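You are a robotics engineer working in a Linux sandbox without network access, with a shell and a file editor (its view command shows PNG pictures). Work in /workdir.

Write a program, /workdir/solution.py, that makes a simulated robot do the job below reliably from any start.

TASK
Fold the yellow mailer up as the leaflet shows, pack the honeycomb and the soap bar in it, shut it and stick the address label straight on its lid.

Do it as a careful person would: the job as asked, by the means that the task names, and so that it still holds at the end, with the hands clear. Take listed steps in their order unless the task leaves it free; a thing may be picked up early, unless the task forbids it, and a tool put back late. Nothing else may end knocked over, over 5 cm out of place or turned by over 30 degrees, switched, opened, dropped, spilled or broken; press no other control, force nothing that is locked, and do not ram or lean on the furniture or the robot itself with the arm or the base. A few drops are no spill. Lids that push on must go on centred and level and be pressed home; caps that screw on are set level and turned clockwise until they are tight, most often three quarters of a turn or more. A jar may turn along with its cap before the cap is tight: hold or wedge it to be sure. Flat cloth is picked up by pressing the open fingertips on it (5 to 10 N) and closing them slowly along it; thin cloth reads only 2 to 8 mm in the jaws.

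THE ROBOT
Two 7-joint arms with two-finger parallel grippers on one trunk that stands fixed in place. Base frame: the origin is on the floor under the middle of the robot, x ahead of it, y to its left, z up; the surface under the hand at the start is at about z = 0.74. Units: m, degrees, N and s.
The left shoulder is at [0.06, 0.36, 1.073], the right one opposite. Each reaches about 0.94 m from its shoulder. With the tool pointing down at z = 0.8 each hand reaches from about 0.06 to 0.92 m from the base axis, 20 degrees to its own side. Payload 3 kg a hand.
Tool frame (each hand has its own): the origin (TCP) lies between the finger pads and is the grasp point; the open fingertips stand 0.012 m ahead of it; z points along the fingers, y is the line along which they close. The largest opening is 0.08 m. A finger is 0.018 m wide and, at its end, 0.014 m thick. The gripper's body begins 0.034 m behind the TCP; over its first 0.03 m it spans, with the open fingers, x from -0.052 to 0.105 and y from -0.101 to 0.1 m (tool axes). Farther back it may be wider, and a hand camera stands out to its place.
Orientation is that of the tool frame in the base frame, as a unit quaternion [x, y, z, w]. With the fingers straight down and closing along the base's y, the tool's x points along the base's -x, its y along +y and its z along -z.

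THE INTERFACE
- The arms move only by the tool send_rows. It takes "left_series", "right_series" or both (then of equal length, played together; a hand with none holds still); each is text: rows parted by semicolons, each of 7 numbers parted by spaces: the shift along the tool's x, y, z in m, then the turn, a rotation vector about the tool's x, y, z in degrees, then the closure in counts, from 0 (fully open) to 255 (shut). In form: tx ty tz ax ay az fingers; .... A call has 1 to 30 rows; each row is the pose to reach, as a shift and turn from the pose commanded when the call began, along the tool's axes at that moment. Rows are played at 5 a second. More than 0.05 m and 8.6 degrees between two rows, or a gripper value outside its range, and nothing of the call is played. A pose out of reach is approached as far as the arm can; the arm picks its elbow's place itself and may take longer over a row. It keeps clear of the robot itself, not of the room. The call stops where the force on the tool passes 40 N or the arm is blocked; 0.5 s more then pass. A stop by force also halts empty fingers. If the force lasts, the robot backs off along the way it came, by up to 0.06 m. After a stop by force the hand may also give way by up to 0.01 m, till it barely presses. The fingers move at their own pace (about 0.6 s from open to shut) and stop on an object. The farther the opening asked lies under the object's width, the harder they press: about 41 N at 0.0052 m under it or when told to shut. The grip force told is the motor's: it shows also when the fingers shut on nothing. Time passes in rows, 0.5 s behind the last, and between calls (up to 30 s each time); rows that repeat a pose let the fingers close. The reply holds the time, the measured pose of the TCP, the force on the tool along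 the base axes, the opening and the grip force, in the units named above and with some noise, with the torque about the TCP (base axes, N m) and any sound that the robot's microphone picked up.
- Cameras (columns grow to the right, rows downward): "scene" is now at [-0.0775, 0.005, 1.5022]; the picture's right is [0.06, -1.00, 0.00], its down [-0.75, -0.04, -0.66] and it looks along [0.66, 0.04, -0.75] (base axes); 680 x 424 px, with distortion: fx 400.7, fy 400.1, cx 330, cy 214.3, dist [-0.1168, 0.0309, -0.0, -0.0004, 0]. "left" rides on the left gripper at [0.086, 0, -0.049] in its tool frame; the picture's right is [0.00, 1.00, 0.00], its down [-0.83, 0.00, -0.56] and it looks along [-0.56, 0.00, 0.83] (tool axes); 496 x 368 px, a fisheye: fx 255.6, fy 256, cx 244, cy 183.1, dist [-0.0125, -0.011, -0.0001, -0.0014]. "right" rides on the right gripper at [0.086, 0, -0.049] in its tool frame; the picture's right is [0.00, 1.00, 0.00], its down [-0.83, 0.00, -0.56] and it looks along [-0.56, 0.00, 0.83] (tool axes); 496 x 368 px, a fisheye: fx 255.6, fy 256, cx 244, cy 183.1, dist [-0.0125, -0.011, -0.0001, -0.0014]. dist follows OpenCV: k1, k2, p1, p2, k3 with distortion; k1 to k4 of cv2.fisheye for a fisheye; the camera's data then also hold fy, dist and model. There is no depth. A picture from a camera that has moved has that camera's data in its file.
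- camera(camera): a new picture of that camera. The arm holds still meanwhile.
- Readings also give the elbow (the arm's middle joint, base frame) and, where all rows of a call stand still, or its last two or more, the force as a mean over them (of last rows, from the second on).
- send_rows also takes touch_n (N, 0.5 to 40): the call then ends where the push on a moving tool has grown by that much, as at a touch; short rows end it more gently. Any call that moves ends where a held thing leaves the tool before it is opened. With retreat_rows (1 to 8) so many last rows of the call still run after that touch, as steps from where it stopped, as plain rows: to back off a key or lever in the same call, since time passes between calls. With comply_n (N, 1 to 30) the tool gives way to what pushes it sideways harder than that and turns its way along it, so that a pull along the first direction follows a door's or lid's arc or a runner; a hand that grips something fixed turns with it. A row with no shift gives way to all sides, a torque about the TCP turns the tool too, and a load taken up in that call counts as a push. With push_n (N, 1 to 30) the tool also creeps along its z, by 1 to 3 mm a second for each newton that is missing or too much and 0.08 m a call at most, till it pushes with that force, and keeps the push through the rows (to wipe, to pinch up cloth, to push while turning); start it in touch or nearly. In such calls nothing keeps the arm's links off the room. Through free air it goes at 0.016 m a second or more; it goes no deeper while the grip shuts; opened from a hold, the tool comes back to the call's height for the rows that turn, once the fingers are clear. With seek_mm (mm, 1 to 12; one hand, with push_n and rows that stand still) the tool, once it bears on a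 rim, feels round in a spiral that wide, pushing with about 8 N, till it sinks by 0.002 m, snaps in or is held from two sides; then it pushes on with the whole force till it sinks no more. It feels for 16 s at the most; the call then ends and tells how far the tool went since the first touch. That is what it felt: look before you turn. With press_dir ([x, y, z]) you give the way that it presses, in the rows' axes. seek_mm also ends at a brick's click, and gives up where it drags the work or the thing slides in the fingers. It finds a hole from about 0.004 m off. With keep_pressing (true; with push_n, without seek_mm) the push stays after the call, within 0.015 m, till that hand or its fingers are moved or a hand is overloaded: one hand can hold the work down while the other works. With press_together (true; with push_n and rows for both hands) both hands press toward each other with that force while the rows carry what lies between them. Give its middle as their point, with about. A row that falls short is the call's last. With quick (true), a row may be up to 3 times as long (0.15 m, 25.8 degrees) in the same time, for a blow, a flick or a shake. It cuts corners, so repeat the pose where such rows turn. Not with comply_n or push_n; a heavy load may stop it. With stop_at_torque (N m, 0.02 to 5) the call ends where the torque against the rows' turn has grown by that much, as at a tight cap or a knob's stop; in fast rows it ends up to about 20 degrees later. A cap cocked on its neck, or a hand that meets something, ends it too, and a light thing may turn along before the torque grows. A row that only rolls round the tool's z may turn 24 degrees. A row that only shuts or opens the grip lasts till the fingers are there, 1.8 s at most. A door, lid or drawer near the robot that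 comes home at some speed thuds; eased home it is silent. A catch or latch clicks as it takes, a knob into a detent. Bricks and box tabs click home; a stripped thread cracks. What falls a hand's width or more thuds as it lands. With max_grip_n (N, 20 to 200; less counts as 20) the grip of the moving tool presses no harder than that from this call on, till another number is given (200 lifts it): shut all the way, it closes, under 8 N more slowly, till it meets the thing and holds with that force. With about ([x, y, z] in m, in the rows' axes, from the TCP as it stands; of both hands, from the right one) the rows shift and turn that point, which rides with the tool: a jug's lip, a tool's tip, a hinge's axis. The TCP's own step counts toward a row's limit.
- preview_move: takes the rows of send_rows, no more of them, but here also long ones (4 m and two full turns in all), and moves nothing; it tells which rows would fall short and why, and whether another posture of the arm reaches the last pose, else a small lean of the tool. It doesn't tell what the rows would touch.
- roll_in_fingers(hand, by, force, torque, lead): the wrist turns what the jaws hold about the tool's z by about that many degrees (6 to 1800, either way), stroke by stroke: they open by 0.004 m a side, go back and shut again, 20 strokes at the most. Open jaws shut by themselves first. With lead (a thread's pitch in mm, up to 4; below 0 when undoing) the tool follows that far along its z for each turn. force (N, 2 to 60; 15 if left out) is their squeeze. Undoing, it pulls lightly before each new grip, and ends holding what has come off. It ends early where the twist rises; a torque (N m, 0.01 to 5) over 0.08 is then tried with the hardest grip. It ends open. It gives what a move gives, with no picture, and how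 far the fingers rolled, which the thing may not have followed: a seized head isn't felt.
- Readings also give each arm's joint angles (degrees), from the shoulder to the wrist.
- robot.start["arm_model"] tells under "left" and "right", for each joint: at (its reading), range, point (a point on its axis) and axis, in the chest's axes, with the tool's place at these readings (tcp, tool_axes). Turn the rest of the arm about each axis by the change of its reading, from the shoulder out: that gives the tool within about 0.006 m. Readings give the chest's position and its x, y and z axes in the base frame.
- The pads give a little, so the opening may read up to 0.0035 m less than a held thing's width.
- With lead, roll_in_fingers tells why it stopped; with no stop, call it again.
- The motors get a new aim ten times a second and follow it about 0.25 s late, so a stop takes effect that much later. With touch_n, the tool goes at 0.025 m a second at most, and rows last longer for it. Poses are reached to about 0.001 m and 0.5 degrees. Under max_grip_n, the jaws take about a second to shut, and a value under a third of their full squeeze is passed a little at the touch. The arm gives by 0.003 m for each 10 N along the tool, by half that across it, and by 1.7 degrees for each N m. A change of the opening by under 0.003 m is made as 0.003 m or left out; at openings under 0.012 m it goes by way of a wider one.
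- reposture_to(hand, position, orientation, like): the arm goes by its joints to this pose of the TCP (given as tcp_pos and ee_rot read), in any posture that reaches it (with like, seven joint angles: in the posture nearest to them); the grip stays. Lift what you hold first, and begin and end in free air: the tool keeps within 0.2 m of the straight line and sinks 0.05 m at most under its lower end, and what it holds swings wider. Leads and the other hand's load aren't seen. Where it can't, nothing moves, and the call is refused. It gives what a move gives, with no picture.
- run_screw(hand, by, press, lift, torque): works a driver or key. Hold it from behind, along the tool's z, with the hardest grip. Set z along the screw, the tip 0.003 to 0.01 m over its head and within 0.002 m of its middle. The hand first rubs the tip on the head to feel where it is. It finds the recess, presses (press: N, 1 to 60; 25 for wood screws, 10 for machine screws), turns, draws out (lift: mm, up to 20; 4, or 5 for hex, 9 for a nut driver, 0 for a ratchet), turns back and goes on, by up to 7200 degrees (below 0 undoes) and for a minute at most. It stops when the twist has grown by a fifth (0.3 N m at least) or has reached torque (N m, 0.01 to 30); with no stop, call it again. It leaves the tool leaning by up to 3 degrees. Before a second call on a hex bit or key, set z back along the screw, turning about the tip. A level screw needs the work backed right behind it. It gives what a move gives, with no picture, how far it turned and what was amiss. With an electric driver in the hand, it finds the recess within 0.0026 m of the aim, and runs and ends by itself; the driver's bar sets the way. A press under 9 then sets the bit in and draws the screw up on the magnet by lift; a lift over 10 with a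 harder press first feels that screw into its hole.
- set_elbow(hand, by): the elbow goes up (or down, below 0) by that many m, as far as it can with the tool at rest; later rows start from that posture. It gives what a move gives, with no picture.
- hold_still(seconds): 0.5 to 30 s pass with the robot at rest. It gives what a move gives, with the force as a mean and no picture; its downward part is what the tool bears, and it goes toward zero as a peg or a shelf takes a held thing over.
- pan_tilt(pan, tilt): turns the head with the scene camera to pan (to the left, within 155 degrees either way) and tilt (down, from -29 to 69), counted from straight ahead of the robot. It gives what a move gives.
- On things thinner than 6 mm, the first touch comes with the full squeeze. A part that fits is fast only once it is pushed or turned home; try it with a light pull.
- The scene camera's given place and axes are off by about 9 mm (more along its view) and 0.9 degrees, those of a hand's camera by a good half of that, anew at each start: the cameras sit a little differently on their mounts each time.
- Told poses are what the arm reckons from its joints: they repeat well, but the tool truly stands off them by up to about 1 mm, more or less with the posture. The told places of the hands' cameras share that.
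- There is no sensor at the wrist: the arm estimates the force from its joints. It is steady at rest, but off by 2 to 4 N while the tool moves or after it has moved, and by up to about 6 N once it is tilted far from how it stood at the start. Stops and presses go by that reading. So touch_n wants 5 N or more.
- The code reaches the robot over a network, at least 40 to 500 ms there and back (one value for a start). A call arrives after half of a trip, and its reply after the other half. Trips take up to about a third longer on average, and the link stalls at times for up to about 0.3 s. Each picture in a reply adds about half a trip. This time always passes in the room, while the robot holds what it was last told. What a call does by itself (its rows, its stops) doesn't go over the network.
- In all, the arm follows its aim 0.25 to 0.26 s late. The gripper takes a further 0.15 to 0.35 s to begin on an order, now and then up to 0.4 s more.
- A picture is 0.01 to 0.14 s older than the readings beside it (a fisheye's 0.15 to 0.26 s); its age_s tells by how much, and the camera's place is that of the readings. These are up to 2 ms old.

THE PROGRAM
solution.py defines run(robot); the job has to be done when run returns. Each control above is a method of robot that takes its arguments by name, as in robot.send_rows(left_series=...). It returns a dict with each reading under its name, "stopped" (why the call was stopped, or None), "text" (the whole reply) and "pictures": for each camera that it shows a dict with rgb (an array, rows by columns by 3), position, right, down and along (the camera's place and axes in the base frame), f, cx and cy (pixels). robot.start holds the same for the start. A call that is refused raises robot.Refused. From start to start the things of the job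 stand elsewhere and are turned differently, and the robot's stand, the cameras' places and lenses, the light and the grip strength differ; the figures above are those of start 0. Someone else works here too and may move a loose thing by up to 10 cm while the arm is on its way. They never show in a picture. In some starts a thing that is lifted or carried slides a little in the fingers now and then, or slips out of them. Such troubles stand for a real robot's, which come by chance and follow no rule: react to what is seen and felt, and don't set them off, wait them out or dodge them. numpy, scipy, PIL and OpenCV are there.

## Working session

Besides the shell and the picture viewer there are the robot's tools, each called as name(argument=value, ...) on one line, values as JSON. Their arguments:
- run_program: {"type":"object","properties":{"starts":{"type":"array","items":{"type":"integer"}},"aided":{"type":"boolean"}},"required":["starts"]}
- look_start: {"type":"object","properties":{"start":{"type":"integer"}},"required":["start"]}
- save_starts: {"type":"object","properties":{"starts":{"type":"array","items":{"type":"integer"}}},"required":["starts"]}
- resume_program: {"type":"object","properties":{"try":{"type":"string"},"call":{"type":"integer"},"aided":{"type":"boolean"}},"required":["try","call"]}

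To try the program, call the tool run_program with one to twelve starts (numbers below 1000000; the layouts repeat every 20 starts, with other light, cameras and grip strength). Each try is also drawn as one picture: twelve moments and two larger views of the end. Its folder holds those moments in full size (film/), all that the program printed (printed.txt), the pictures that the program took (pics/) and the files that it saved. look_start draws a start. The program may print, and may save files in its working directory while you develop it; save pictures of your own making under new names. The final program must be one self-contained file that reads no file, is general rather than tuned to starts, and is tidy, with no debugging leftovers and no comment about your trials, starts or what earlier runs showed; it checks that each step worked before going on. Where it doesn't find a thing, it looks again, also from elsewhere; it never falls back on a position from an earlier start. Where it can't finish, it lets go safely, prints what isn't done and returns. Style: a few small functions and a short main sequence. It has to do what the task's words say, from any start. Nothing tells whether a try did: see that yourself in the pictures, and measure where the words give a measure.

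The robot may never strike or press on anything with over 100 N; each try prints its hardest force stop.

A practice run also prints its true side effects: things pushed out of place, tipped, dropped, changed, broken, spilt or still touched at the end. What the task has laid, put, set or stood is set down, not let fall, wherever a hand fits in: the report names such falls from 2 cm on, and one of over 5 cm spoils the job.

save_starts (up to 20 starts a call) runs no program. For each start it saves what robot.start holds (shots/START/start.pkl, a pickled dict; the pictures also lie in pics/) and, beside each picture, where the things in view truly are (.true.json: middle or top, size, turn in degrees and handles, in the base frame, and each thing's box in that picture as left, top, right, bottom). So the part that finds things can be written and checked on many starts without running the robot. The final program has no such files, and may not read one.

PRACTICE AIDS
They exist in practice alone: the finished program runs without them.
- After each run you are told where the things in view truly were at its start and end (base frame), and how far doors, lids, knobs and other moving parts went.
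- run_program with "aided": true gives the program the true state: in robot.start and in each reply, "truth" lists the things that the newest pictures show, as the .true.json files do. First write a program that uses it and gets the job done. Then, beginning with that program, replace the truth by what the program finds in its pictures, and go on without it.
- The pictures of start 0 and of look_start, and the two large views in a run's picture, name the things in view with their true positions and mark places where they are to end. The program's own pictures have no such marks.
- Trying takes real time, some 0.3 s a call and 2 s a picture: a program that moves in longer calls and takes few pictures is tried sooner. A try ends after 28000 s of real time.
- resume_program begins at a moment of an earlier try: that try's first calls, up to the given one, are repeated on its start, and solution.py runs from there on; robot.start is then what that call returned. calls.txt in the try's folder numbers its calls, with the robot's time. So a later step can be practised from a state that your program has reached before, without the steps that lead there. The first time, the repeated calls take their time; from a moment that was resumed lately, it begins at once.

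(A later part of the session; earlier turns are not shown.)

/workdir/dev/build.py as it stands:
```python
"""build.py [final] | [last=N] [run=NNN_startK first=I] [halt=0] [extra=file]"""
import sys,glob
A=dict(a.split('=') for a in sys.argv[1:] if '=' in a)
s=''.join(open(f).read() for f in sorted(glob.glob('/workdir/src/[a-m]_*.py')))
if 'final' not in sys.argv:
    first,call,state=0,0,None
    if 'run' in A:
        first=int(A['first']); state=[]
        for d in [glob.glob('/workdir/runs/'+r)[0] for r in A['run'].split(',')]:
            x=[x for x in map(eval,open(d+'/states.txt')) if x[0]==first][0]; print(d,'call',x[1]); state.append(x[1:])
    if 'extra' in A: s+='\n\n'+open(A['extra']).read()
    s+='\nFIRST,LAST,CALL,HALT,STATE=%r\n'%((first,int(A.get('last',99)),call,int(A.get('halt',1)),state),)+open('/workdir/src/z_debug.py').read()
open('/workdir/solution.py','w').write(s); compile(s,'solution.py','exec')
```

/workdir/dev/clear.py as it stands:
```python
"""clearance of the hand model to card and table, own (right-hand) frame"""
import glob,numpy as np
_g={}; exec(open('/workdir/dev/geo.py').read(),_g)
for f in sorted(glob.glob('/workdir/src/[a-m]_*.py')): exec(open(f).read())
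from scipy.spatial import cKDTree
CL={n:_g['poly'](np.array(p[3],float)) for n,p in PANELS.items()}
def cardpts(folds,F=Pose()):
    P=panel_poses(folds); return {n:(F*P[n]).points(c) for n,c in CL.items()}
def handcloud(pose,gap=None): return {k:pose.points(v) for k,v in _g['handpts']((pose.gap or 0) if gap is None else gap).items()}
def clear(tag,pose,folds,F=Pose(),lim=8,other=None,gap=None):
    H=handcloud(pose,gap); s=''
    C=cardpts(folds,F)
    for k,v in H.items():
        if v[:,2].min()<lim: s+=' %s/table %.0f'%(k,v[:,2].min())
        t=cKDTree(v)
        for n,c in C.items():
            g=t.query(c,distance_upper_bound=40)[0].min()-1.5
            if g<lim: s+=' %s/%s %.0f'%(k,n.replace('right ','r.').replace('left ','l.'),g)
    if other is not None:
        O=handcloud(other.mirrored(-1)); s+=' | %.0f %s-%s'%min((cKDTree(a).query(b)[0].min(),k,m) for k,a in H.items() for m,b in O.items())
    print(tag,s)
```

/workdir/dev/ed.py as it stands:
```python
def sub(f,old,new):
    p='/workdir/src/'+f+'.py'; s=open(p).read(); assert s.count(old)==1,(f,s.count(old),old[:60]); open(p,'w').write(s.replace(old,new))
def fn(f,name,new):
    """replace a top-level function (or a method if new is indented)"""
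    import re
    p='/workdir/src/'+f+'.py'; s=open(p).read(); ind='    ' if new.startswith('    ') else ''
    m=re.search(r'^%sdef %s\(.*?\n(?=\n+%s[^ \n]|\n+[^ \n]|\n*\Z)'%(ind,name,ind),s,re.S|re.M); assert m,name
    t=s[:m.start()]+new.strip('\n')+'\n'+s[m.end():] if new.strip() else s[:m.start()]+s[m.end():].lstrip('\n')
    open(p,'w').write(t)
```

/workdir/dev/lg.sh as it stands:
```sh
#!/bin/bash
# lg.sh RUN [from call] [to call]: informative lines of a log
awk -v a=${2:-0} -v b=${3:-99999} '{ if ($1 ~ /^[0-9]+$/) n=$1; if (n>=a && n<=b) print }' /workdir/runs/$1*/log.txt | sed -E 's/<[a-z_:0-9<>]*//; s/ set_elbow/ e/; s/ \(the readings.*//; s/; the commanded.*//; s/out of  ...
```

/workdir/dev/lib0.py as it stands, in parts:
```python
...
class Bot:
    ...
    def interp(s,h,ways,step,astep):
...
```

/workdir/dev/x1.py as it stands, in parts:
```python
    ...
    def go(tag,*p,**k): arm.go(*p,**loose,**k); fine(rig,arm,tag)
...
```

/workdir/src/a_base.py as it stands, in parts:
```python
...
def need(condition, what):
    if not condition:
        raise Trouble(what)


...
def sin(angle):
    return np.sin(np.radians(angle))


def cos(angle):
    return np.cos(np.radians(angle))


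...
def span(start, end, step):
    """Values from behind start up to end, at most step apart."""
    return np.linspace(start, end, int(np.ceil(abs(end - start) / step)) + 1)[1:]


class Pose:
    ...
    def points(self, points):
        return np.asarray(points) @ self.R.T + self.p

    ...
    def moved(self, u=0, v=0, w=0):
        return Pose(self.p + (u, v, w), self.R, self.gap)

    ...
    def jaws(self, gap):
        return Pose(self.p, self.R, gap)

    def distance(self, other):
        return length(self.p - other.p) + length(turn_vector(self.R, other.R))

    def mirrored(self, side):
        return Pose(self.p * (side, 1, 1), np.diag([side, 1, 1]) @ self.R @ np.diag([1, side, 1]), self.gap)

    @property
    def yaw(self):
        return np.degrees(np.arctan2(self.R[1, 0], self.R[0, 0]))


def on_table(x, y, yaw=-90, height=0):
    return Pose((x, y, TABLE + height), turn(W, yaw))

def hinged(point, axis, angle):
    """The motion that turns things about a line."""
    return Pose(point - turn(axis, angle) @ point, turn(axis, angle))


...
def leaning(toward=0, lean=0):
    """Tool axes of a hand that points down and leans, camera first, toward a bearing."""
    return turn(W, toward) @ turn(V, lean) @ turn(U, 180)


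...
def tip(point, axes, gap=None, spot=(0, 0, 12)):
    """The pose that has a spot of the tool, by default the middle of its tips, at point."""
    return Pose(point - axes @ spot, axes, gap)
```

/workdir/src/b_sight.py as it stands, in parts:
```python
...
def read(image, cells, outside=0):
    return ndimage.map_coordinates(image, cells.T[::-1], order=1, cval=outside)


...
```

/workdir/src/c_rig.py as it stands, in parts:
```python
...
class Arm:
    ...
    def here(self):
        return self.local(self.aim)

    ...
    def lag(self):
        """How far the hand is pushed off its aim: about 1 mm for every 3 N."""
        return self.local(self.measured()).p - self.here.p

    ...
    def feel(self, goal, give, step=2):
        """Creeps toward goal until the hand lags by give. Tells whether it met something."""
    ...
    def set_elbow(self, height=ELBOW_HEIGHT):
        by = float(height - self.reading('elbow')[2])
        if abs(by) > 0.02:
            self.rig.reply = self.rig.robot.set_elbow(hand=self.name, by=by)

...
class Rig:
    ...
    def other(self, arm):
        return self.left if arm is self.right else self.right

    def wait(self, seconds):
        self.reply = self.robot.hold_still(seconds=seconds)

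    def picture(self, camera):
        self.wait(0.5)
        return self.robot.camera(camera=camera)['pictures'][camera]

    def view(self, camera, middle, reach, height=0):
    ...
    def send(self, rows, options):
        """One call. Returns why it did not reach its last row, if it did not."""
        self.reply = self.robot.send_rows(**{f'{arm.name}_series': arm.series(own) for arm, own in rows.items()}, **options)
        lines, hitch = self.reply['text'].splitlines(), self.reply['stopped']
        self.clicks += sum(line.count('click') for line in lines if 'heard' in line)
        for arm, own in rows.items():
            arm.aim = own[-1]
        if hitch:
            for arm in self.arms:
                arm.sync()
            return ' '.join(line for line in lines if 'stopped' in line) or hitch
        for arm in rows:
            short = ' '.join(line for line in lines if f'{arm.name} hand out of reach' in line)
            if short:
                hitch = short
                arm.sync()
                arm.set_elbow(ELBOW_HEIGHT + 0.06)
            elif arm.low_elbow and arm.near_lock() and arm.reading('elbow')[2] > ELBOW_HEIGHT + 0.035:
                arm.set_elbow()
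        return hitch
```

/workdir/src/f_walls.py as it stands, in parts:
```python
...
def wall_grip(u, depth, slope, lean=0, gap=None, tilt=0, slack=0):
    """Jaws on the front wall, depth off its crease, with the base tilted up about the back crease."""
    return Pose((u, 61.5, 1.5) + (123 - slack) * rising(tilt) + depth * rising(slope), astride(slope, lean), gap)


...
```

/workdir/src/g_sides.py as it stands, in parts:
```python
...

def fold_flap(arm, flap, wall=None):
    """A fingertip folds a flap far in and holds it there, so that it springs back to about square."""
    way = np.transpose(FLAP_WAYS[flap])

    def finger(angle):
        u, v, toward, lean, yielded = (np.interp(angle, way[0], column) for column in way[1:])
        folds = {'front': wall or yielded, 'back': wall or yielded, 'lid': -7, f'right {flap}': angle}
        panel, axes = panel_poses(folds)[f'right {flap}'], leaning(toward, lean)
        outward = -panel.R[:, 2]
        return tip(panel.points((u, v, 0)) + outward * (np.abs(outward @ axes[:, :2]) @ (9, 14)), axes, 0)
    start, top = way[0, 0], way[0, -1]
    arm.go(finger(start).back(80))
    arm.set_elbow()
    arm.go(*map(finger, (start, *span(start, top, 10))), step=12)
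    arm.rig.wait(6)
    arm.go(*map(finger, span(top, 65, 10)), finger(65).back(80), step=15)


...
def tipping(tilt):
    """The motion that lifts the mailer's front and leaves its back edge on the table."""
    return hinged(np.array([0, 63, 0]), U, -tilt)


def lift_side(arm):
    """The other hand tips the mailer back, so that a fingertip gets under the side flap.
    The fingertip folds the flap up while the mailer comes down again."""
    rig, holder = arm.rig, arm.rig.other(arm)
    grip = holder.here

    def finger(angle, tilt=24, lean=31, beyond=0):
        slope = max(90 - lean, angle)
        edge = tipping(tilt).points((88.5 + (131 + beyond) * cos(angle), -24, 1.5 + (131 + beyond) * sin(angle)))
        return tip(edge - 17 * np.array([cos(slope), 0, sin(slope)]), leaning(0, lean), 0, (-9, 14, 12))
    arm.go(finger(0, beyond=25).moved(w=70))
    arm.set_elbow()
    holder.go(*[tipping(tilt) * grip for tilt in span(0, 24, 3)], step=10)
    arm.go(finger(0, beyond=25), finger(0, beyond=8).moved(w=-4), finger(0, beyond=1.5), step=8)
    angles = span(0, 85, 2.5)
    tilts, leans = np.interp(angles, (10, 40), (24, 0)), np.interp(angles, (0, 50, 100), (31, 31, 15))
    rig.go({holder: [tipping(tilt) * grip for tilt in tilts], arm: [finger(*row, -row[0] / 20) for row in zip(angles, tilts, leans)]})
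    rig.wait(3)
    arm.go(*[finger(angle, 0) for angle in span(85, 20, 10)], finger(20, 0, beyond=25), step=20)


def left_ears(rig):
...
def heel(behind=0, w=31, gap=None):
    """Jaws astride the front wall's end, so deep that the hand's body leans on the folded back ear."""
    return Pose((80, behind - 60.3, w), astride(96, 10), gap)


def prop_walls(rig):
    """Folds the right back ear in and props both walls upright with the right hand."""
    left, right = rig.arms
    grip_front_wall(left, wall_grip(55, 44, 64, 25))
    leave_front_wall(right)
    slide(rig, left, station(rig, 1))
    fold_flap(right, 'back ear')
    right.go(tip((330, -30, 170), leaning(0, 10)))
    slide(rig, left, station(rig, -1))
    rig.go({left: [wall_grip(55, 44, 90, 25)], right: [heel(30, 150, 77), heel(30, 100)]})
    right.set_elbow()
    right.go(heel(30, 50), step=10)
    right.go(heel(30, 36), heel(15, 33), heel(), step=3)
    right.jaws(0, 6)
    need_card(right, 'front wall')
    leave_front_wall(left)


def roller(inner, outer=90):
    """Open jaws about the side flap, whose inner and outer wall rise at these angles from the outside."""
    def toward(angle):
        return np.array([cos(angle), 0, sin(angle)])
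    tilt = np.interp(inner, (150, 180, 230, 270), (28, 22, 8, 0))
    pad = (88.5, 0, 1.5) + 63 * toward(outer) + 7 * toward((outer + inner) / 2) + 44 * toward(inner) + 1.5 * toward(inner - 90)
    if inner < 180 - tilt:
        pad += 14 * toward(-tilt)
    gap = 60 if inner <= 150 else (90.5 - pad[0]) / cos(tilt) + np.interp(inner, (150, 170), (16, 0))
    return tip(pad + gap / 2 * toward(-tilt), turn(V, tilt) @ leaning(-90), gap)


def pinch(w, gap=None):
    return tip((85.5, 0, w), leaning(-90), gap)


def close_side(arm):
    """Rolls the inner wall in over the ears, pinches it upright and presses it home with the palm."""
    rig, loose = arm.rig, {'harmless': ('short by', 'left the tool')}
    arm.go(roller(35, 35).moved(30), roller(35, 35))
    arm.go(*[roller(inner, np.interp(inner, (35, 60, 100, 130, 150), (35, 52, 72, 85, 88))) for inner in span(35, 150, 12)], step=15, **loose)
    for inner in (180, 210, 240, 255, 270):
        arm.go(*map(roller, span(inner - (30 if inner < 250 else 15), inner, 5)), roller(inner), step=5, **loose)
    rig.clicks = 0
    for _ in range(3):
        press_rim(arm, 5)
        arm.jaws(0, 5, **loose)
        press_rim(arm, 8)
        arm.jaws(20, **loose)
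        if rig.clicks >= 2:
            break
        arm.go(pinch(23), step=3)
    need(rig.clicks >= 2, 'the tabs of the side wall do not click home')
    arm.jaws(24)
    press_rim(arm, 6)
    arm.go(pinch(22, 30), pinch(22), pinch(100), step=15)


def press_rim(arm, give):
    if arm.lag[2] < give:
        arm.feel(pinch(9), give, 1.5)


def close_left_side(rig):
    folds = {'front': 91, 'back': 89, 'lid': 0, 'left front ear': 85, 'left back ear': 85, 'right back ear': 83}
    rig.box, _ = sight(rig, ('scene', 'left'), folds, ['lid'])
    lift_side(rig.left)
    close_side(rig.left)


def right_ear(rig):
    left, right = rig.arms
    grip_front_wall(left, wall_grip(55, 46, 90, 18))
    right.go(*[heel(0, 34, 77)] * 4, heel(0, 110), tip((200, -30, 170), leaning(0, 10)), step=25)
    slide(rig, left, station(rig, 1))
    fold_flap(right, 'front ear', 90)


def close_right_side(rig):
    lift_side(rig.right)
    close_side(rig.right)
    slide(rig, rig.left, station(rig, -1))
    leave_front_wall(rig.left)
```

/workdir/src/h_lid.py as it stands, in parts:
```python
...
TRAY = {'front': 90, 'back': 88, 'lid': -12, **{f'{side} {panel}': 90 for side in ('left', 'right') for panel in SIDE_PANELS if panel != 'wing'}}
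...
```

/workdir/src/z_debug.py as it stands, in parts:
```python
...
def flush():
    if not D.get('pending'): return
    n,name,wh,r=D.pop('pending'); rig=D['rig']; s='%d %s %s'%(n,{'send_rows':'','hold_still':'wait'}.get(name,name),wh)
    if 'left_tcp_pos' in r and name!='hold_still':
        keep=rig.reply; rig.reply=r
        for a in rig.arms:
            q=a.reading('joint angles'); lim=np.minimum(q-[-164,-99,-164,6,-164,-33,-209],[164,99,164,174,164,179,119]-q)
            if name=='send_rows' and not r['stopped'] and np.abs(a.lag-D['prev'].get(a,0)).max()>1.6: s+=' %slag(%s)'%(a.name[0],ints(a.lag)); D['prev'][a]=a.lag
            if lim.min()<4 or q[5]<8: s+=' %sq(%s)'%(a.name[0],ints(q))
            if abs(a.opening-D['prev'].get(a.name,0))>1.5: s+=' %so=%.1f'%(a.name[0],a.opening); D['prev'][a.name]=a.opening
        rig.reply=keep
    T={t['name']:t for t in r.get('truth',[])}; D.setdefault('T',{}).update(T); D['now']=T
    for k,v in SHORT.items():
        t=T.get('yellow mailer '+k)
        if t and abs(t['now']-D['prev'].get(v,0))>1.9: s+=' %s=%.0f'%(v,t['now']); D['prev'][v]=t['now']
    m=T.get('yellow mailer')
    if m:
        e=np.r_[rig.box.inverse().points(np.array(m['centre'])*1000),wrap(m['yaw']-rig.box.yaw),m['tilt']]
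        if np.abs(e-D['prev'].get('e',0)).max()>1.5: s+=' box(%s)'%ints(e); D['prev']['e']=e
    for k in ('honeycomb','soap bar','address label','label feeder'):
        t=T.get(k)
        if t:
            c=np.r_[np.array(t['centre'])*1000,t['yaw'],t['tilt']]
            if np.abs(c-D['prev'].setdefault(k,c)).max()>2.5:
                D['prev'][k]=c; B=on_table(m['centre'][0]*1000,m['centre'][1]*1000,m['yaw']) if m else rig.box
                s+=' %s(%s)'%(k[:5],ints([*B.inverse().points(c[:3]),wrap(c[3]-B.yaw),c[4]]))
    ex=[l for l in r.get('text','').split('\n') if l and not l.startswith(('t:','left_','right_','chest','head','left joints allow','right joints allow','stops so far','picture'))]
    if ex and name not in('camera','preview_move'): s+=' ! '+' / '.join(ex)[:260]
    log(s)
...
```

```bash
cd /workdir
cat > /tmp/p.py <<'E'
exec(open('/workdir/dev/ed.py').read())
fn('g_sides','lift_side','''
def lift_side(arm):
    """The other hand tips the mailer back, so that a fingertip gets under the side flap.
    The fingertip folds the flap up while the mailer comes down again."""
    rig, holder = arm.rig, arm.rig.other(arm)
    grip, angles = holder.here, span(0, 80, 2.5)
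    tilts = np.interp(angles, (10, 40), (24, 0))

    def finger(angle, tilt=0, beyond=0):
        slope, reach = max(59, angle), 132 - angle / 20 + beyond
        edge = tipping(tilt).points((88.5 + reach * cos(angle), -24, 1.5 + reach * sin(angle)))
        axes = leaning(np.interp(angle, (30, 65), (0, -20)), 31)
        return tip(edge - 17 * np.array([cos(slope), 0, sin(slope)]), axes, 0, (-9, -14, 12))
    arm.go(finger(0, 24, 25).moved(w=70))
    arm.set_elbow()
    holder.go(*[tipping(tilt) * grip for tilt in span(0, 24, 3)], step=10)
    arm.go(finger(0, 24, 25), finger(0, 24, 8).moved(w=-4), finger(0, 24), step=8)
    rig.go({holder: [tipping(tilt) * grip for tilt in tilts], arm: list(map(finger, angles, tilts))})
    rig.wait(3)
    arm.go(*map(finger, span(80, 20, 10)), finger(20, 0, 25), step=20)
''')
sub('g_sides',"+ 44 * toward(inner) +","+ depth * toward(inner) +")
sub('g_sides',"    tilt = np.interp(inner, (150, 180, 230, 270), (28, 22, 8, 0))\n","    tilt, depth = np.interp(inner, (150, 180, 230, 270), (28, 22, 8, 0)), np.interp(inner, (180, 240), (44, 39))\n")
fn('g_sides','close_side','''
def roll_in(arm):
    """Rolls the inner wall in over the ears until it hangs beside the outer one."""
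    arm.go(roller(30, 30).moved(30), roller(30, 30))
    arm.go(*[roller(inner, np.interp(inner, (30, 60, 100, 130, 150), (30, 52, 72, 85, 88))) for inner in span(30, 150, 12)], step=15, **LOOSE)
    for start, end in ((150, 180), (180, 210), (210, 240), (240, 255), (255, 270)):
        arm.go(*map(roller, span(start, end, 5)), roller(end), step=5, **LOOSE)
''')
fn('g_sides','press_rim','''
def press_rim(arm, give):
    if arm.lag[2] < give:
        arm.feel(pinch(6), give, 1.5)
    arm.rig.wait(2)


def press_home(arm):
    """Pinches the side wall upright and presses on its rim with the palm until both tabs click."""
    rig, holder = arm.rig, arm.rig.other(arm)
    rig.clicks = 0
    for give in (8, 9, 10, 11):
        arm.go(*[pinch(25, 10)] * 5, step=3, **LOOSE)
        press_rim(arm, 2.5)
        holder.go(*[hinged(np.array([0, -61.5, 1.5]), U, share * (holder.here.slope - 88.5)) * holder.here for share in (0.3, 0.6, 1)], **LOOSE)
        press_rim(arm, give)
        if rig.clicks < 2:
            arm.jaws(0, 5, **LOOSE)
        arm.jaws(22, **LOOSE)
        if rig.clicks >= 2:
            break
    need(rig.clicks >= 2, 'the tabs of the side wall do not click home')
    press_rim(arm, 11)
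    arm.go(pinch(22, 30), pinch(22), pinch(80), step=12)
    arm.go(pinch(110).moved(120, -30), ASIDE)
''')
sub('g_sides',"def fold_flap(","LOOSE = {'harmless': ('short by', 'left the tool')}\nASIDE = tip((330, -30, 170), leaning(0, 10))\n\n\ndef fold_flap(")
sub('g_sides',"}\n\n\nLOOSE","}\nLOOSE")
sub('g_sides',"right.go(tip((330, -30, 170), leaning(0, 10)))","right.go(ASIDE)")
sub('g_sides',"    close_side(rig.left)","    roll_in(rig.left)\n    press_home(rig.left)")
sub('g_sides',"    close_side(rig.right)","    roll_in(rig.right)\n    press_home(rig.right)")
sub('g_sides',"wall_grip(55, 46, 90, 18)","wall_grip(55, 50, 89.5, 25)")
sub('a_base',"""    @property
    def yaw(self):""","""    @property
    def slope(self):
        \"\"\"The slope of a card that rises between the jaws.\"\"\"
        return np.degrees(np.arctan2(-self.R[1, 1], -self.R[2, 1]))

    @property
    def yaw(self):""")
sub('c_rig',"""        self.reply = self.robot.hold_still(seconds=seconds)
""","""        self.reply = self.robot.hold_still(seconds=seconds)
        self.listen()

    def listen(self):
        self.clicks += sum(line.count('click') for line in self.reply['text'].splitlines() if 'heard' in line)
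""")
sub('c_rig',"        self.clicks += sum(line.count('click') for line in lines if 'heard' in line)\n","        self.listen()\n")
sub('z_debug',"if lim.min()<4 or q[5]<8:","if lim.min()<3 or q[5]<8 or a.name+' hand out of reach' in r.get('text',''):")
E
python3 /tmp/p.py && python3 dev/build.py last=12 run=078_start0,079_start3 first=6 && python3 - <<'E'
exec(open('/workdir/dev/clear.py').read())
print(heel().slope, wall_grip(55,50,89.5,25).slope,(hinged(np.array([0, -61.5, 1.5]), U, 7.5)*heel()).slope)
def finger(angle, tilt=0, beyond=0):
    slope, reach = max(59, angle), 132 - angle / 20 + beyond
    edge = tipping(tilt).points((88.5 + reach * cos(angle), -24, 1.5 + reach * sin(angle)))
    axes = leaning(np.interp(angle, (30, 65), (0, -20)), 31)
    return tip(edge - 17 * np.array([cos(slope), 0, sin(slope)]), axes, 0, (-9, -14, 12))
for a in (0,25,50,65,80):
    t=np.interp(a,(10,40),(24,0)); clear('lift%d'%a,finger(a,t),{'front':91,'back':89,'lid':12,'right outer wall':a-4*(a>0),'right front ear':88,'right back ear':88},tipping(t),lim=16,other=tipping(t)*heel())
for a,o in ((30,30),(60,52),(100,72),(130,85),(150,88),(180,90),(210,90),(240,90),(270,90)):
    clear('roll%d'%a,roller(a,o),{'front':90,'back':89,'lid':12,'right outer wall':o,'right rim':(a-o)/2,'right inner wall':(a-o)/2,'right front ear':88,'right back ear':88},lim=16,other=wall_grip(55,50,89.5,25))
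clear('L',wall_grip(55,50,89.5,25,36),{**TRAY,'right rim':80,'right inner wall':100},lim=12,other=heel())
E
```

```text
/workdir/runs/078_start0 call 246
/workdir/runs/079_start3 call 296
96.00000000000001 89.5 88.50000000000001
lift0  cam/table 12 fin/table 13 fin/r.inner wall -1 | 241 conn-conn
lift25  fin/r.inner wall -1 | 226 conn-conn
lift50  fin/r.inner wall -1 | 194 fin-conn
lift65  fin/r.inner wall -1 | 164 fin-conn
lift80  fin/r.inner wall -1 | 137 fin-conn
roll30  fin/table 16 fin/r.inner wall -1 | 189 body-conn
roll60  fin/r.inner wall -1 | 163 body-conn
roll100  fin/r.inner wall 0 | 123 body-conn
roll130  body/lid 16 body/tuck 2 conn/r.wing -1 fin/r.inner wall 0 | 88 body-conn
roll150  body/lid 13 body/tuck 3 body/r.wing 16 conn/r.wing -1 l7/tuck 11 fin/r.inner wall 0 | 71 body-conn
roll180  body/lid 10 body/tuck 6 body/r.wing 12 conn/lid -0 conn/r.wing -1 l7/lid 7 l7/tuck 10 l7/r.wing -1 fin/r.front ear 3 fin/r.back ear 2 fin/r.outer wall 1 fin/r.rim 6 fin/r.inner wall 0 | 40 body-conn
roll210  body/lid 11 body/tuck 12 body/r.wing 15 conn/lid -1 conn/r.wing -1 l7/lid 1 l7/tuck 4 l7/r.wing -1 fin/r.front ear 2 fin/r.back ear 2 fin/r.outer wall 1 fin/r.rim 7 fin/r.inner wall 0 | 31 body-conn
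roll240  body/lid 15 body/r.outer wall 11 body/r.rim 10 body/r.inner wall 10 conn/lid -1 conn/r.wing -1 l7/lid -1 l7/tuck -0 l7/r.wing -1 fin/r.front ear 2 fin/r.back ear 2 fin/r.outer wall 1 fin/r.rim 4 fin/r.inner wall 0 | 28 body-conn
roll270  body/r.front ear 15 body/r.back ear 14 body/r.outer wall 6 body/r.rim 6 body/r.inner wall 6 conn/lid -1 conn/r.wing -1 conn/r.outer wall 14 conn/r.rim 14 conn/r.inner wall 14 l7/lid -0 l7/tuck -0 l7/r.wing -1 fin/r.front ear 2 fin/r.back ear 2 fin/r.outer wall 1 fin/r.rim 1 fin/r.inner wall 0 | 27 body-conn
L  body/front 10 body/r.outer wall 9 body/r.rim 8 body/r.inner wall 8 fin/r.rim 7 fin/r.inner wall 7 | 66 conn-conn
```

resume_program(try="078_start0", call=246, aided=true)

```text
start 0: the program ran to its end; ended at 933 s after 294 calls; force stops 0; side effects: none; picture: runs/084_start0/film.png
truly, at the start (base frame, m): yellow mailer middle [0.515, 0.03, 0.741], turned -97.0 degrees; honeycomb middle [0.651, 0.3, 0.75], turned 115.0 degrees; yellow mailer inside top [0.519, 0.029, 0.743], turned -97.0 degrees; soap bar middle [0.652, 0.439, 0.749], turned 99.0 degrees; address label middle [0.5, -0.268, 0.815], turned -104.0 degrees; yellow mailer left inner wall middle [0.539, 0.218, 0.741], turned to 0.0 degrees (shut 90.0, open 0.0); yellow mailer left wall top middle [0.535, 0.184, 0.741], turned to 0.0 degrees (shut 90.0, open 0.0); yellow mailer left outer wall middle [0.53, 0.149, 0.741], turned to 0.0 degrees (shut 90.0, open 0.0); yellow mailer right front ear middle [0.409, -0.069, 0.741], turned to -0.0 degrees (shut 90.0, open 0.0); yellow mailer left front ear middle [0.438, 0.153, 0.741], turned to -0.0 degrees (shut 90.0, open 0.0); yellow mailer right outer wall middle [0.499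, -0.089, 0.741], turned to 0.0 degrees (shut 90.0, open 0.0); yellow mailer front wall middle [0.423, 0.042, 0.741], turned to 0.0 degrees (shut 90.0, open 0.0); yellow mailer left back ear middle [0.62, 0.13, 0.741], turned to 0.0 degrees (shut 90.0, open 0.0); yellow mailer right wall top middle [0.494, -0.124, 0.741], turned to 0.0 degrees (shut 90.0, open 0.0); yellow mailer right inner wall middle [0.49, -0.158, 0.741], turned to 0.0 degrees (shut 90.0, open 0.0); yellow mailer right back ear middle [0.591, -0.093, 0.741], turned to 0.0 degrees (shut 90.0, open 0.0)
truly, at the end (base frame, m): yellow mailer middle [0.564, 0.088, 0.741], turned -91.0 degrees; honeycomb middle [0.571, 0.112, 0.753], turned 179.0 degrees; yellow mailer inside top [0.568, 0.088, 0.743], turned -91.0 degrees; soap bar middle [0.569, 0.059, 0.752], turned 178.0 degrees; address label middle [0.5, -0.268, 0.815], turned -104.0 degrees; yellow mailer left wall top middle [0.566, 0.173, 0.805], turned to 89.4 degrees (shut 90.0, open 0.0); yellow mailer front wall middle [0.502, 0.089, 0.773], turned to 89.3 degrees (shut 90.0, open 0.0); yellow mailer tuck flap middle [0.505, 0.089, 0.772], turned to 88.4 degrees (shut 90.0, open 0.0); yellow mailer lid middle [0.564, 0.088, 0.802], turned to 91.2 degrees (shut 90.0, open 0.0); yellow mailer left outer wall middle [0.566, 0.176, 0.773], turned to 89.6 degrees (shut 90.0, open 0.0); yellow mailer left lid wing middle [0.566, 0.163, 0.779], turned to 93.9 degrees (shut 90.0, open 0.0); yellow mailer left inner wall middle [0.565, 0.169, 0.774], turned to 90.0 degrees (shut 90.0, open 0.0); yellow mailer right wall top middle [0.562, 0.003, 0.805], turned to 90.3 degrees (shut 90.0, open 0.0); yellow mailer right front ear middle [0.527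, 0.004, 0.772], turned to 89.5 degrees (shut 90.0, open 0.0); yellow mailer right lid wing middle [0.562, 0.012, 0.779], turned to 92.7 degrees (shut 90.0, open 0.0); yellow mailer right inner wall middle [0.562, 0.007, 0.773], turned to 89.0 degrees (shut 90.0, open 0.0)
truly, parts that move: yellow mailer left inner wall turns from 90 (shut) to 0 (open) degrees: 0 at the start, 0 to 111.3 on the way, 90 at the end; yellow mailer left wall top turns from 90 (shut) to 0 (open) degrees: 0 at the start, 0 to 89.7 on the way, 89.4 at the end; yellow mailer left outer wall turns from 90 (shut) to 0 (open) degrees: 0 at the start, -0.2 to 90.4 on the way, 89.6 at the end; yellow mailer right front ear turns from 90 (shut) to 0 (open) degrees: -0 at the start, -3.9 to 153 on the way, 89.5 at the end; yellow mailer left front ear turns from 90 (shut) to 0 (open) degrees: -0 at the start, -0 to 147.5 on the way, 89.5 at the end; yellow mailer right outer wall turns from 90 (shut) to 0 (open) degrees: 0 at the start, 0 to 90.4 on the way, 89.6 at the end; yellow mailer front wall turns from 90 (shut) to 0 (open) degrees: 0 at the start, 0 to 92.3 on the way, 89.3 at the end; yellow mailer left back ear turns from 90 (shut) to 0 (open) degrees: 0 at the start, 0 to 157.7 on the way, 89.6 at the end
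```

```bash
cd /workdir && dev/lg.sh 084_start0 246 600
```

```text
247 wait sight:647 F=92 B=89 lfe=86 rfe=-4 rbe=91 lid=4 box(-2,0,2,0,0)
  sight 2 561.3,75.0,-90.0 err 1.3,0.0 0.0 5 share 0.74
251  lift_side:912 rlag(-1,1,4) ro=2.9 box(0,-1,2,-0,0)
253  lift_side:914 Ro=2 box(0,4,28,-0,25)
256  lift_side:916 lfe=88 lbe=92 Lo=57 Lt=8 Li=7 box(1,-1,2,-0,0)
257 e lift_side:916 Lo=59
258 e lift_side:916 Lt=6 Li=5
259  lift_side:916 Lo=81
262  lift_side:918 B=86 Lo=43 Lt=1 Li=1
264  roll_in:971 lo=60.3
272  roll_in:972 Lo=90 Lt=43 Li=13
274  roll_in:974 lo=54.0 Lt=66 Li=21
276  roll_in:974 lo=46.2 Lt=68 Li=51
278  roll_in:974 lo=28.8 Li=83
279  roll_in:974 lo=20.2 Li=96
280  roll_in:974 lo=9.2 lbe=90 Li=111 box(-1,-0,2,-0,0)
284  press_home:989 llag(0,-1,2)
287  press_home:990 F=88 B=83 rfe=0
288  press_home:991 llag(-1,-1,4) Lt=72 Li=108
289  press_home:991 Lt=75 Li=104
290  press_home:991 llag(-2,-1,6) Lt=80 Li=99 ! heard: click, click
291  press_home:991 B=88 Lt=86 Li=93
292  press_home:991 llag(-2,-1,8) Lt=90 Li=91
294  press_home:994 lo=21.4 box(0,-3,2,-0,0)
296  press_home:998 llag(-2,-1,11)
299  press_home:999 llag(1,0,-1) lo=30.4
STEP 7 301 t508 real587
302  grip_front_wall:883 lo=36.5
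306  grip_front_wall:886 llag(-0,-2,-1) lo=2.9 box(1,-1,2,-1,0)
307  right_ear:1014 llag(0,-0,-1) rlag(-1,-1,1) ro=76.6 F=90 box(-1,-0,2,-0,0)
310  fold_flap:875 ro=0.0
312  fold_flap:877 rfe=153
315  fold_flap:879 rfe=90
STEP 8 316 t546 real702
319  lift_side:914 box(-1,5,24,0,21)
320  lift_side:914 box(-1,7,27,0,24)
323  lift_side:916 Ro=58 Rt=8 Ri=7 box(-1,0,2,1,0)
326  lift_side:916 Ro=81 Rt=6 Ri=5
329  lift_side:918 Ro=43 Rt=1 Ri=1
331  roll_in:971 ro=60.3
339  roll_in:972 Ro=90 Rt=41 Ri=14
341  roll_in:974 ro=54.2 Rt=73 Ri=12
343  roll_in:974 ro=46.4 Rt=99
345  roll_in:974 ro=29.8 Ri=47
346  roll_in:974 ro=19.1 Ri=64 ! stopped in row 4 (right hand): the held thing left the tool
347  roll_in:974 ro=21.6 Ri=62
348  roll_in:974 llag(-2,-0,-1) rlag(-4,-1,4) Rt=97 Ri=64 box(1,0,1,0,0)
350 wait press_home:989 Rt=94 Ri=68
351  press_home:990 ro=19.7 Ri=71
352 e press_home:990 Rt=90 Ri=73
353  press_home:991 rlag(-4,-1,6)
355  press_home:991 rlag(-4,-1,9) Rt=88 Ri=76
356 wait press_home:991 Rt=82 Ri=84
357  press_home:993 ro=16.4 Rt=78 Ri=90
358  press_home:994 rlag(-0,0,9) ro=22.3 Rt=80 Ri=100
359  press_home:988 rlag(-0,-0,-1) ro=9.5 Rt=82 ! heard: click, click
360  press_home:989 Ri=97
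363  press_home:989 rlag(-0,0,2)
367  press_home:991 rlag(-1,0,4) Rt=84 box(-1,0,2,0,0)
368  press_home:991 Rt=90 Ri=90
369  press_home:991 rlag(-1,0,7)
371  press_home:991 rlag(-1,1,10)
373  press_home:994 ro=21.6
375  press_home:998 rlag(-2,1,12)
377  press_home:999 rlag(-1,-0,-1) ro=30.7
378  press_home:1000 rlag(-2,-0,1)
380  close_right_side:1023 box(-16,0,2,0,0)
382  leave_front_wall:891 llag(0,-0,-0) lo=33.0
STEP 9 383 t665 real1064
385  look:659 rlag(-3,-1,1)
  sight 3 560.1,88.8,-90.3 err 0.1,-0.2 -0.3 7 share 0.80
392  rest:567 box(-0,-0,1,0,0)
393  rest:568 rlag(-4,-0,6)
  good honeycomb ('604,478,-1', 'err 1.6,-1.2 -0.8', 0.93)
  good soap bar ('484,478,-0', 'err 2.2,-0.7 -0.4', 0.92)
396  pick:688 lo=80.0
  good honeycomb ('600,480,-1', 'err -1.7,0.7 -0.6', 0.97)
403  pick:694 lo=54.6 honey(-391,42,11,-90,0)
404  pack:1046 honey(-230,-16,39,-90,0)
405 wait sight:647 honey(-230,-16,39,-90,0)
  sight 1 560.4,89.0,-90.4 err 0.4,-0.0 -0.4  share 0.81
407  pack:1048 honey(-25,7,87,-90,0)
408  pack:1049 honey(-24,7,24,-90,0)
409  release_good:700 honey(-24,7,21,-90,0)
410  release_good:701 lo=62.8 honey(-24,7,13,-90,0)
STEP 10 412 t710 real1106
414  look:659 rlag(-4,-0,3)
  sight 3 561.0,89.7,-90.3 err -0.0,-0.3 -0.3 6 share 0.80
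422  rest:567 rlag(-3,-0,1)
423  rest:568 rlag(-4,1,5)
  good honeycomb None
  good soap bar ('484,478,-0', 'err 2.1,-0.7 -0.3', 0.95)
426  pick:688 lo=79.8
  good soap bar ('480,480,-0', 'err -1.8,0.5 -0.2', 0.95)
432  pick:694 lo=44.5
433  pack:1046 soap (-230,-17,41,-90,0)
  sight 1 561.1,89.6,-90.4 err 0.1,-0.4 -0.4  share 0.80
436  pack:1048 soap (29,6,82,-90,1)
437  pack:1049 soap (30,6,24,-90,1)
438  release_good:700 soap (30,6,20,-90,1)
439  release_good:701 lo=52.3 soap (30,6,12,-90,0)
440  release_good:702 lid=2
STEP 11 441 t756 real1149
443  look:659 rlag(-3,-0,3)
444  look:659 rlag(-2,-0,1)
  sight 3 561.3,88.4,-90.4 err 0.3,-0.6 -0.4 6 share 0.78
451  hold_tuck:1062 lo=80.0
452 e hold_tuck:1063 lq(-37,98,113,94,-81,105,-30) ! left hand OOR: row 1
454  hold_tuck:1066 lo=60.1
455  hold_tuck:1066 lo=42.0 lid=-1
456  hold_tuck:1066 lo=30.2
457  hold_tuck:1066 lo=17.2 box(-1,-0,4,0,2)
458  hold_tuck:1066 lo=8.4 honey(-24,7,16,-89,3) soap (30,6,15,-90,3)
459  hold_tuck:1067 lo=2.7
460  hold_tuck:1069 llag(-1,-0,2)
461  fold_flap:875 ro=0.0
462  fold_flap:875 lid=-3
463 e fold_flap:876 rq(-42,97,94,92,-58,72,-63)
464  fold_flap:877 rlag(-1,-0,1) rq(-27,48,52,120,-62,5,3) lid=-7 rw=82 box(-2,-1,2,-1,0) honey(-24,7,14,-89,0) soap (29,7,12,-90,0)
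466  fold_flap:877 rw=113 honey(-24,7,14,-89,0)
468  fold_flap:877 rw=158 box(-2,1,2,0,1)
471  fold_flap:879 rw=93
474 e fold_flap:879 rq(-56,97,91,121,-84,57,-18)
475  fold_wings:1076 lo=48.1 rq(-56,97,91,121,-84,57,-18) lid=-1
476  fold_wings:1077 llag(-1,-0,-0) rq(-56,97,91,122,-84,57,-18)
477  hold_tuck:1062 rlag(-2,-1,1) ro=80.0
478  hold_tuck:1062 rlag(-4,-1,-1)
479 e hold_tuck:1063 rq(-0,97,122,64,-99,111,-27) ! right hand OOR: row 1
480  hold_tuck:1064 rq(-6,98,111,71,-93,103,-25)
481  hold_tuck:1066 rq(-6,98,111,71,-93,103,-25) ro=60.1
482  hold_tuck:1066 rq(-6,98,111,71,-93,103,-25) ro=42.0
483  hold_tuck:1066 rq(-6,98,111,71,-93,103,-25) ro=30.0
484  hold_tuck:1066 rq(-6,98,111,71,-93,103,-25) ro=17.0 lid=-4
485  hold_tuck:1066 rq(-6,98,111,71,-93,103,-25) ro=8.2
486  hold_tuck:1067 rq(-6,98,111,71,-93,103,-25) ro=2.7
487  hold_tuck:1069 rlag(-2,-0,1) rq(-7,96,110,71,-92,102,-25) lid=-6
488  fold_flap:875 lo=0.0 rq(-7,96,110,71,-92,102,-25) soap (30,6,12,-91,0)
489 e fold_flap:876 lq(-59,98,96,93,-54,84,-75) rq(-7,96,110,71,-91,102,-25)
490  fold_flap:877 rq(-7,96,110,71,-91,102,-25) lw=84 box(0,1,2,0,0)
491 e fold_flap:877 rq(-7,96,110,71,-91,102,-25)
492  fold_flap:877 rq(-7,96,110,71,-91,102,-25) lw=113
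493 e fold_flap:877 rq(-7,96,110,71,-91,102,-25)
494  fold_flap:877 rq(-7,96,110,71,-92,102,-25) lw=159
496  fold_flap:879 rq(-7,96,110,71,-91,102,-25) lw=113
497 e fold_flap:879 rq(-7,96,110,71,-91,102,-25)
498  fold_flap:879 rq(-7,96,110,71,-91,102,-25) lw=94
499 e fold_flap:879 rq(-7,96,110,71,-91,102,-25) box(-1,3,1,0,0)
500  fold_flap:879 rq(-7,96,110,71,-91,102,-25)
501 e fold_flap:879 rq(-7,96,110,71,-91,102,-25)
STEP 12 501 t860 real1332
502  shut_lid:1092 rq(-7,96,110,71,-91,102,-25)
503 e shut_lid:1092 rq(-7,96,110,71,-91,102,-25) honey(-25,7,14,-90,0)
504  shut_lid:1094 rq(-7,96,110,71,-91,102,-25)
505  shut_lid:1094 rq(-7,96,110,71,-91,102,-25)
506  shut_lid:1094 rq(-7,96,110,71,-91,101,-25)
507  shut_lid:1094 rq(-7,96,110,71,-91,102,-25)
508  shut_lid:1094 rq(-7,96,110,71,-91,102,-25)
509  shut_lid:1094 llag(0,-1,2) rq(-7,96,110,71,-91,101,-25)
510 e shut_lid:1094 rq(-7,96,110,71,-91,101,-25)
511  shut_lid:1094 llag(-0,-1,4) rq(-7,96,110,71,-91,101,-25)
512  bend_tuck:1091 tuck=45 box(-1,5,1,0,0)
513  bend_tuck:1091 rq(-12,65,62,109,-162,72,33) B=90 lid=-38 tuck=120
515  bend_tuck:1091 lid=-18 tuck=70
516  shut_lid:1099 ro=32.8
517  shut_lid:1100 rlag(-2,-1,-1)
518  shut_lid:1102 rlag(-3,-1,-1) ro=80.0
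520 e shut_lid:1103 rq(10,98,129,55,-107,124,-28) ! right hand OOR: row 1
521  shut_lid:1105 rq(5,99,116,56,-99,114,-28)
522  shut_lid:1105 rq(-2,98,110,71,-93,111,-21) lid=-5
523  shut_lid:1105 lid=15
524  shut_lid:1105 lid=40
525  shut_lid:1105 ro=59.0 box(0,3,1,-1,0) honey(-25,7,13,-90,0)
526  shut_lid:1105 rlag(-1,-0,-0) ro=51.0 lid=44 tuck=84
527  shut_lid:1105 ro=42.6 lid=48 tuck=100
528  shut_lid:1105 ro=36.3 lid=54 tuck=111
529  shut_lid:1105 lid=62
530  shut_lid:1105 lid=70
531  shut_lid:1105 ro=43.9 tuck=103
532  shut_lid:1105 ro=59.8 lid=73
533  shut_lid:1105 ro=69.9 lid=80 tuck=98
534  shut_lid:1105 lid=85 tuck=94
535  shut_lid:1105 lid=90 tuck=90
539  shut_lid:1109 llag(-0,-1,-1)
STEP 13 540 t933 real1477
```

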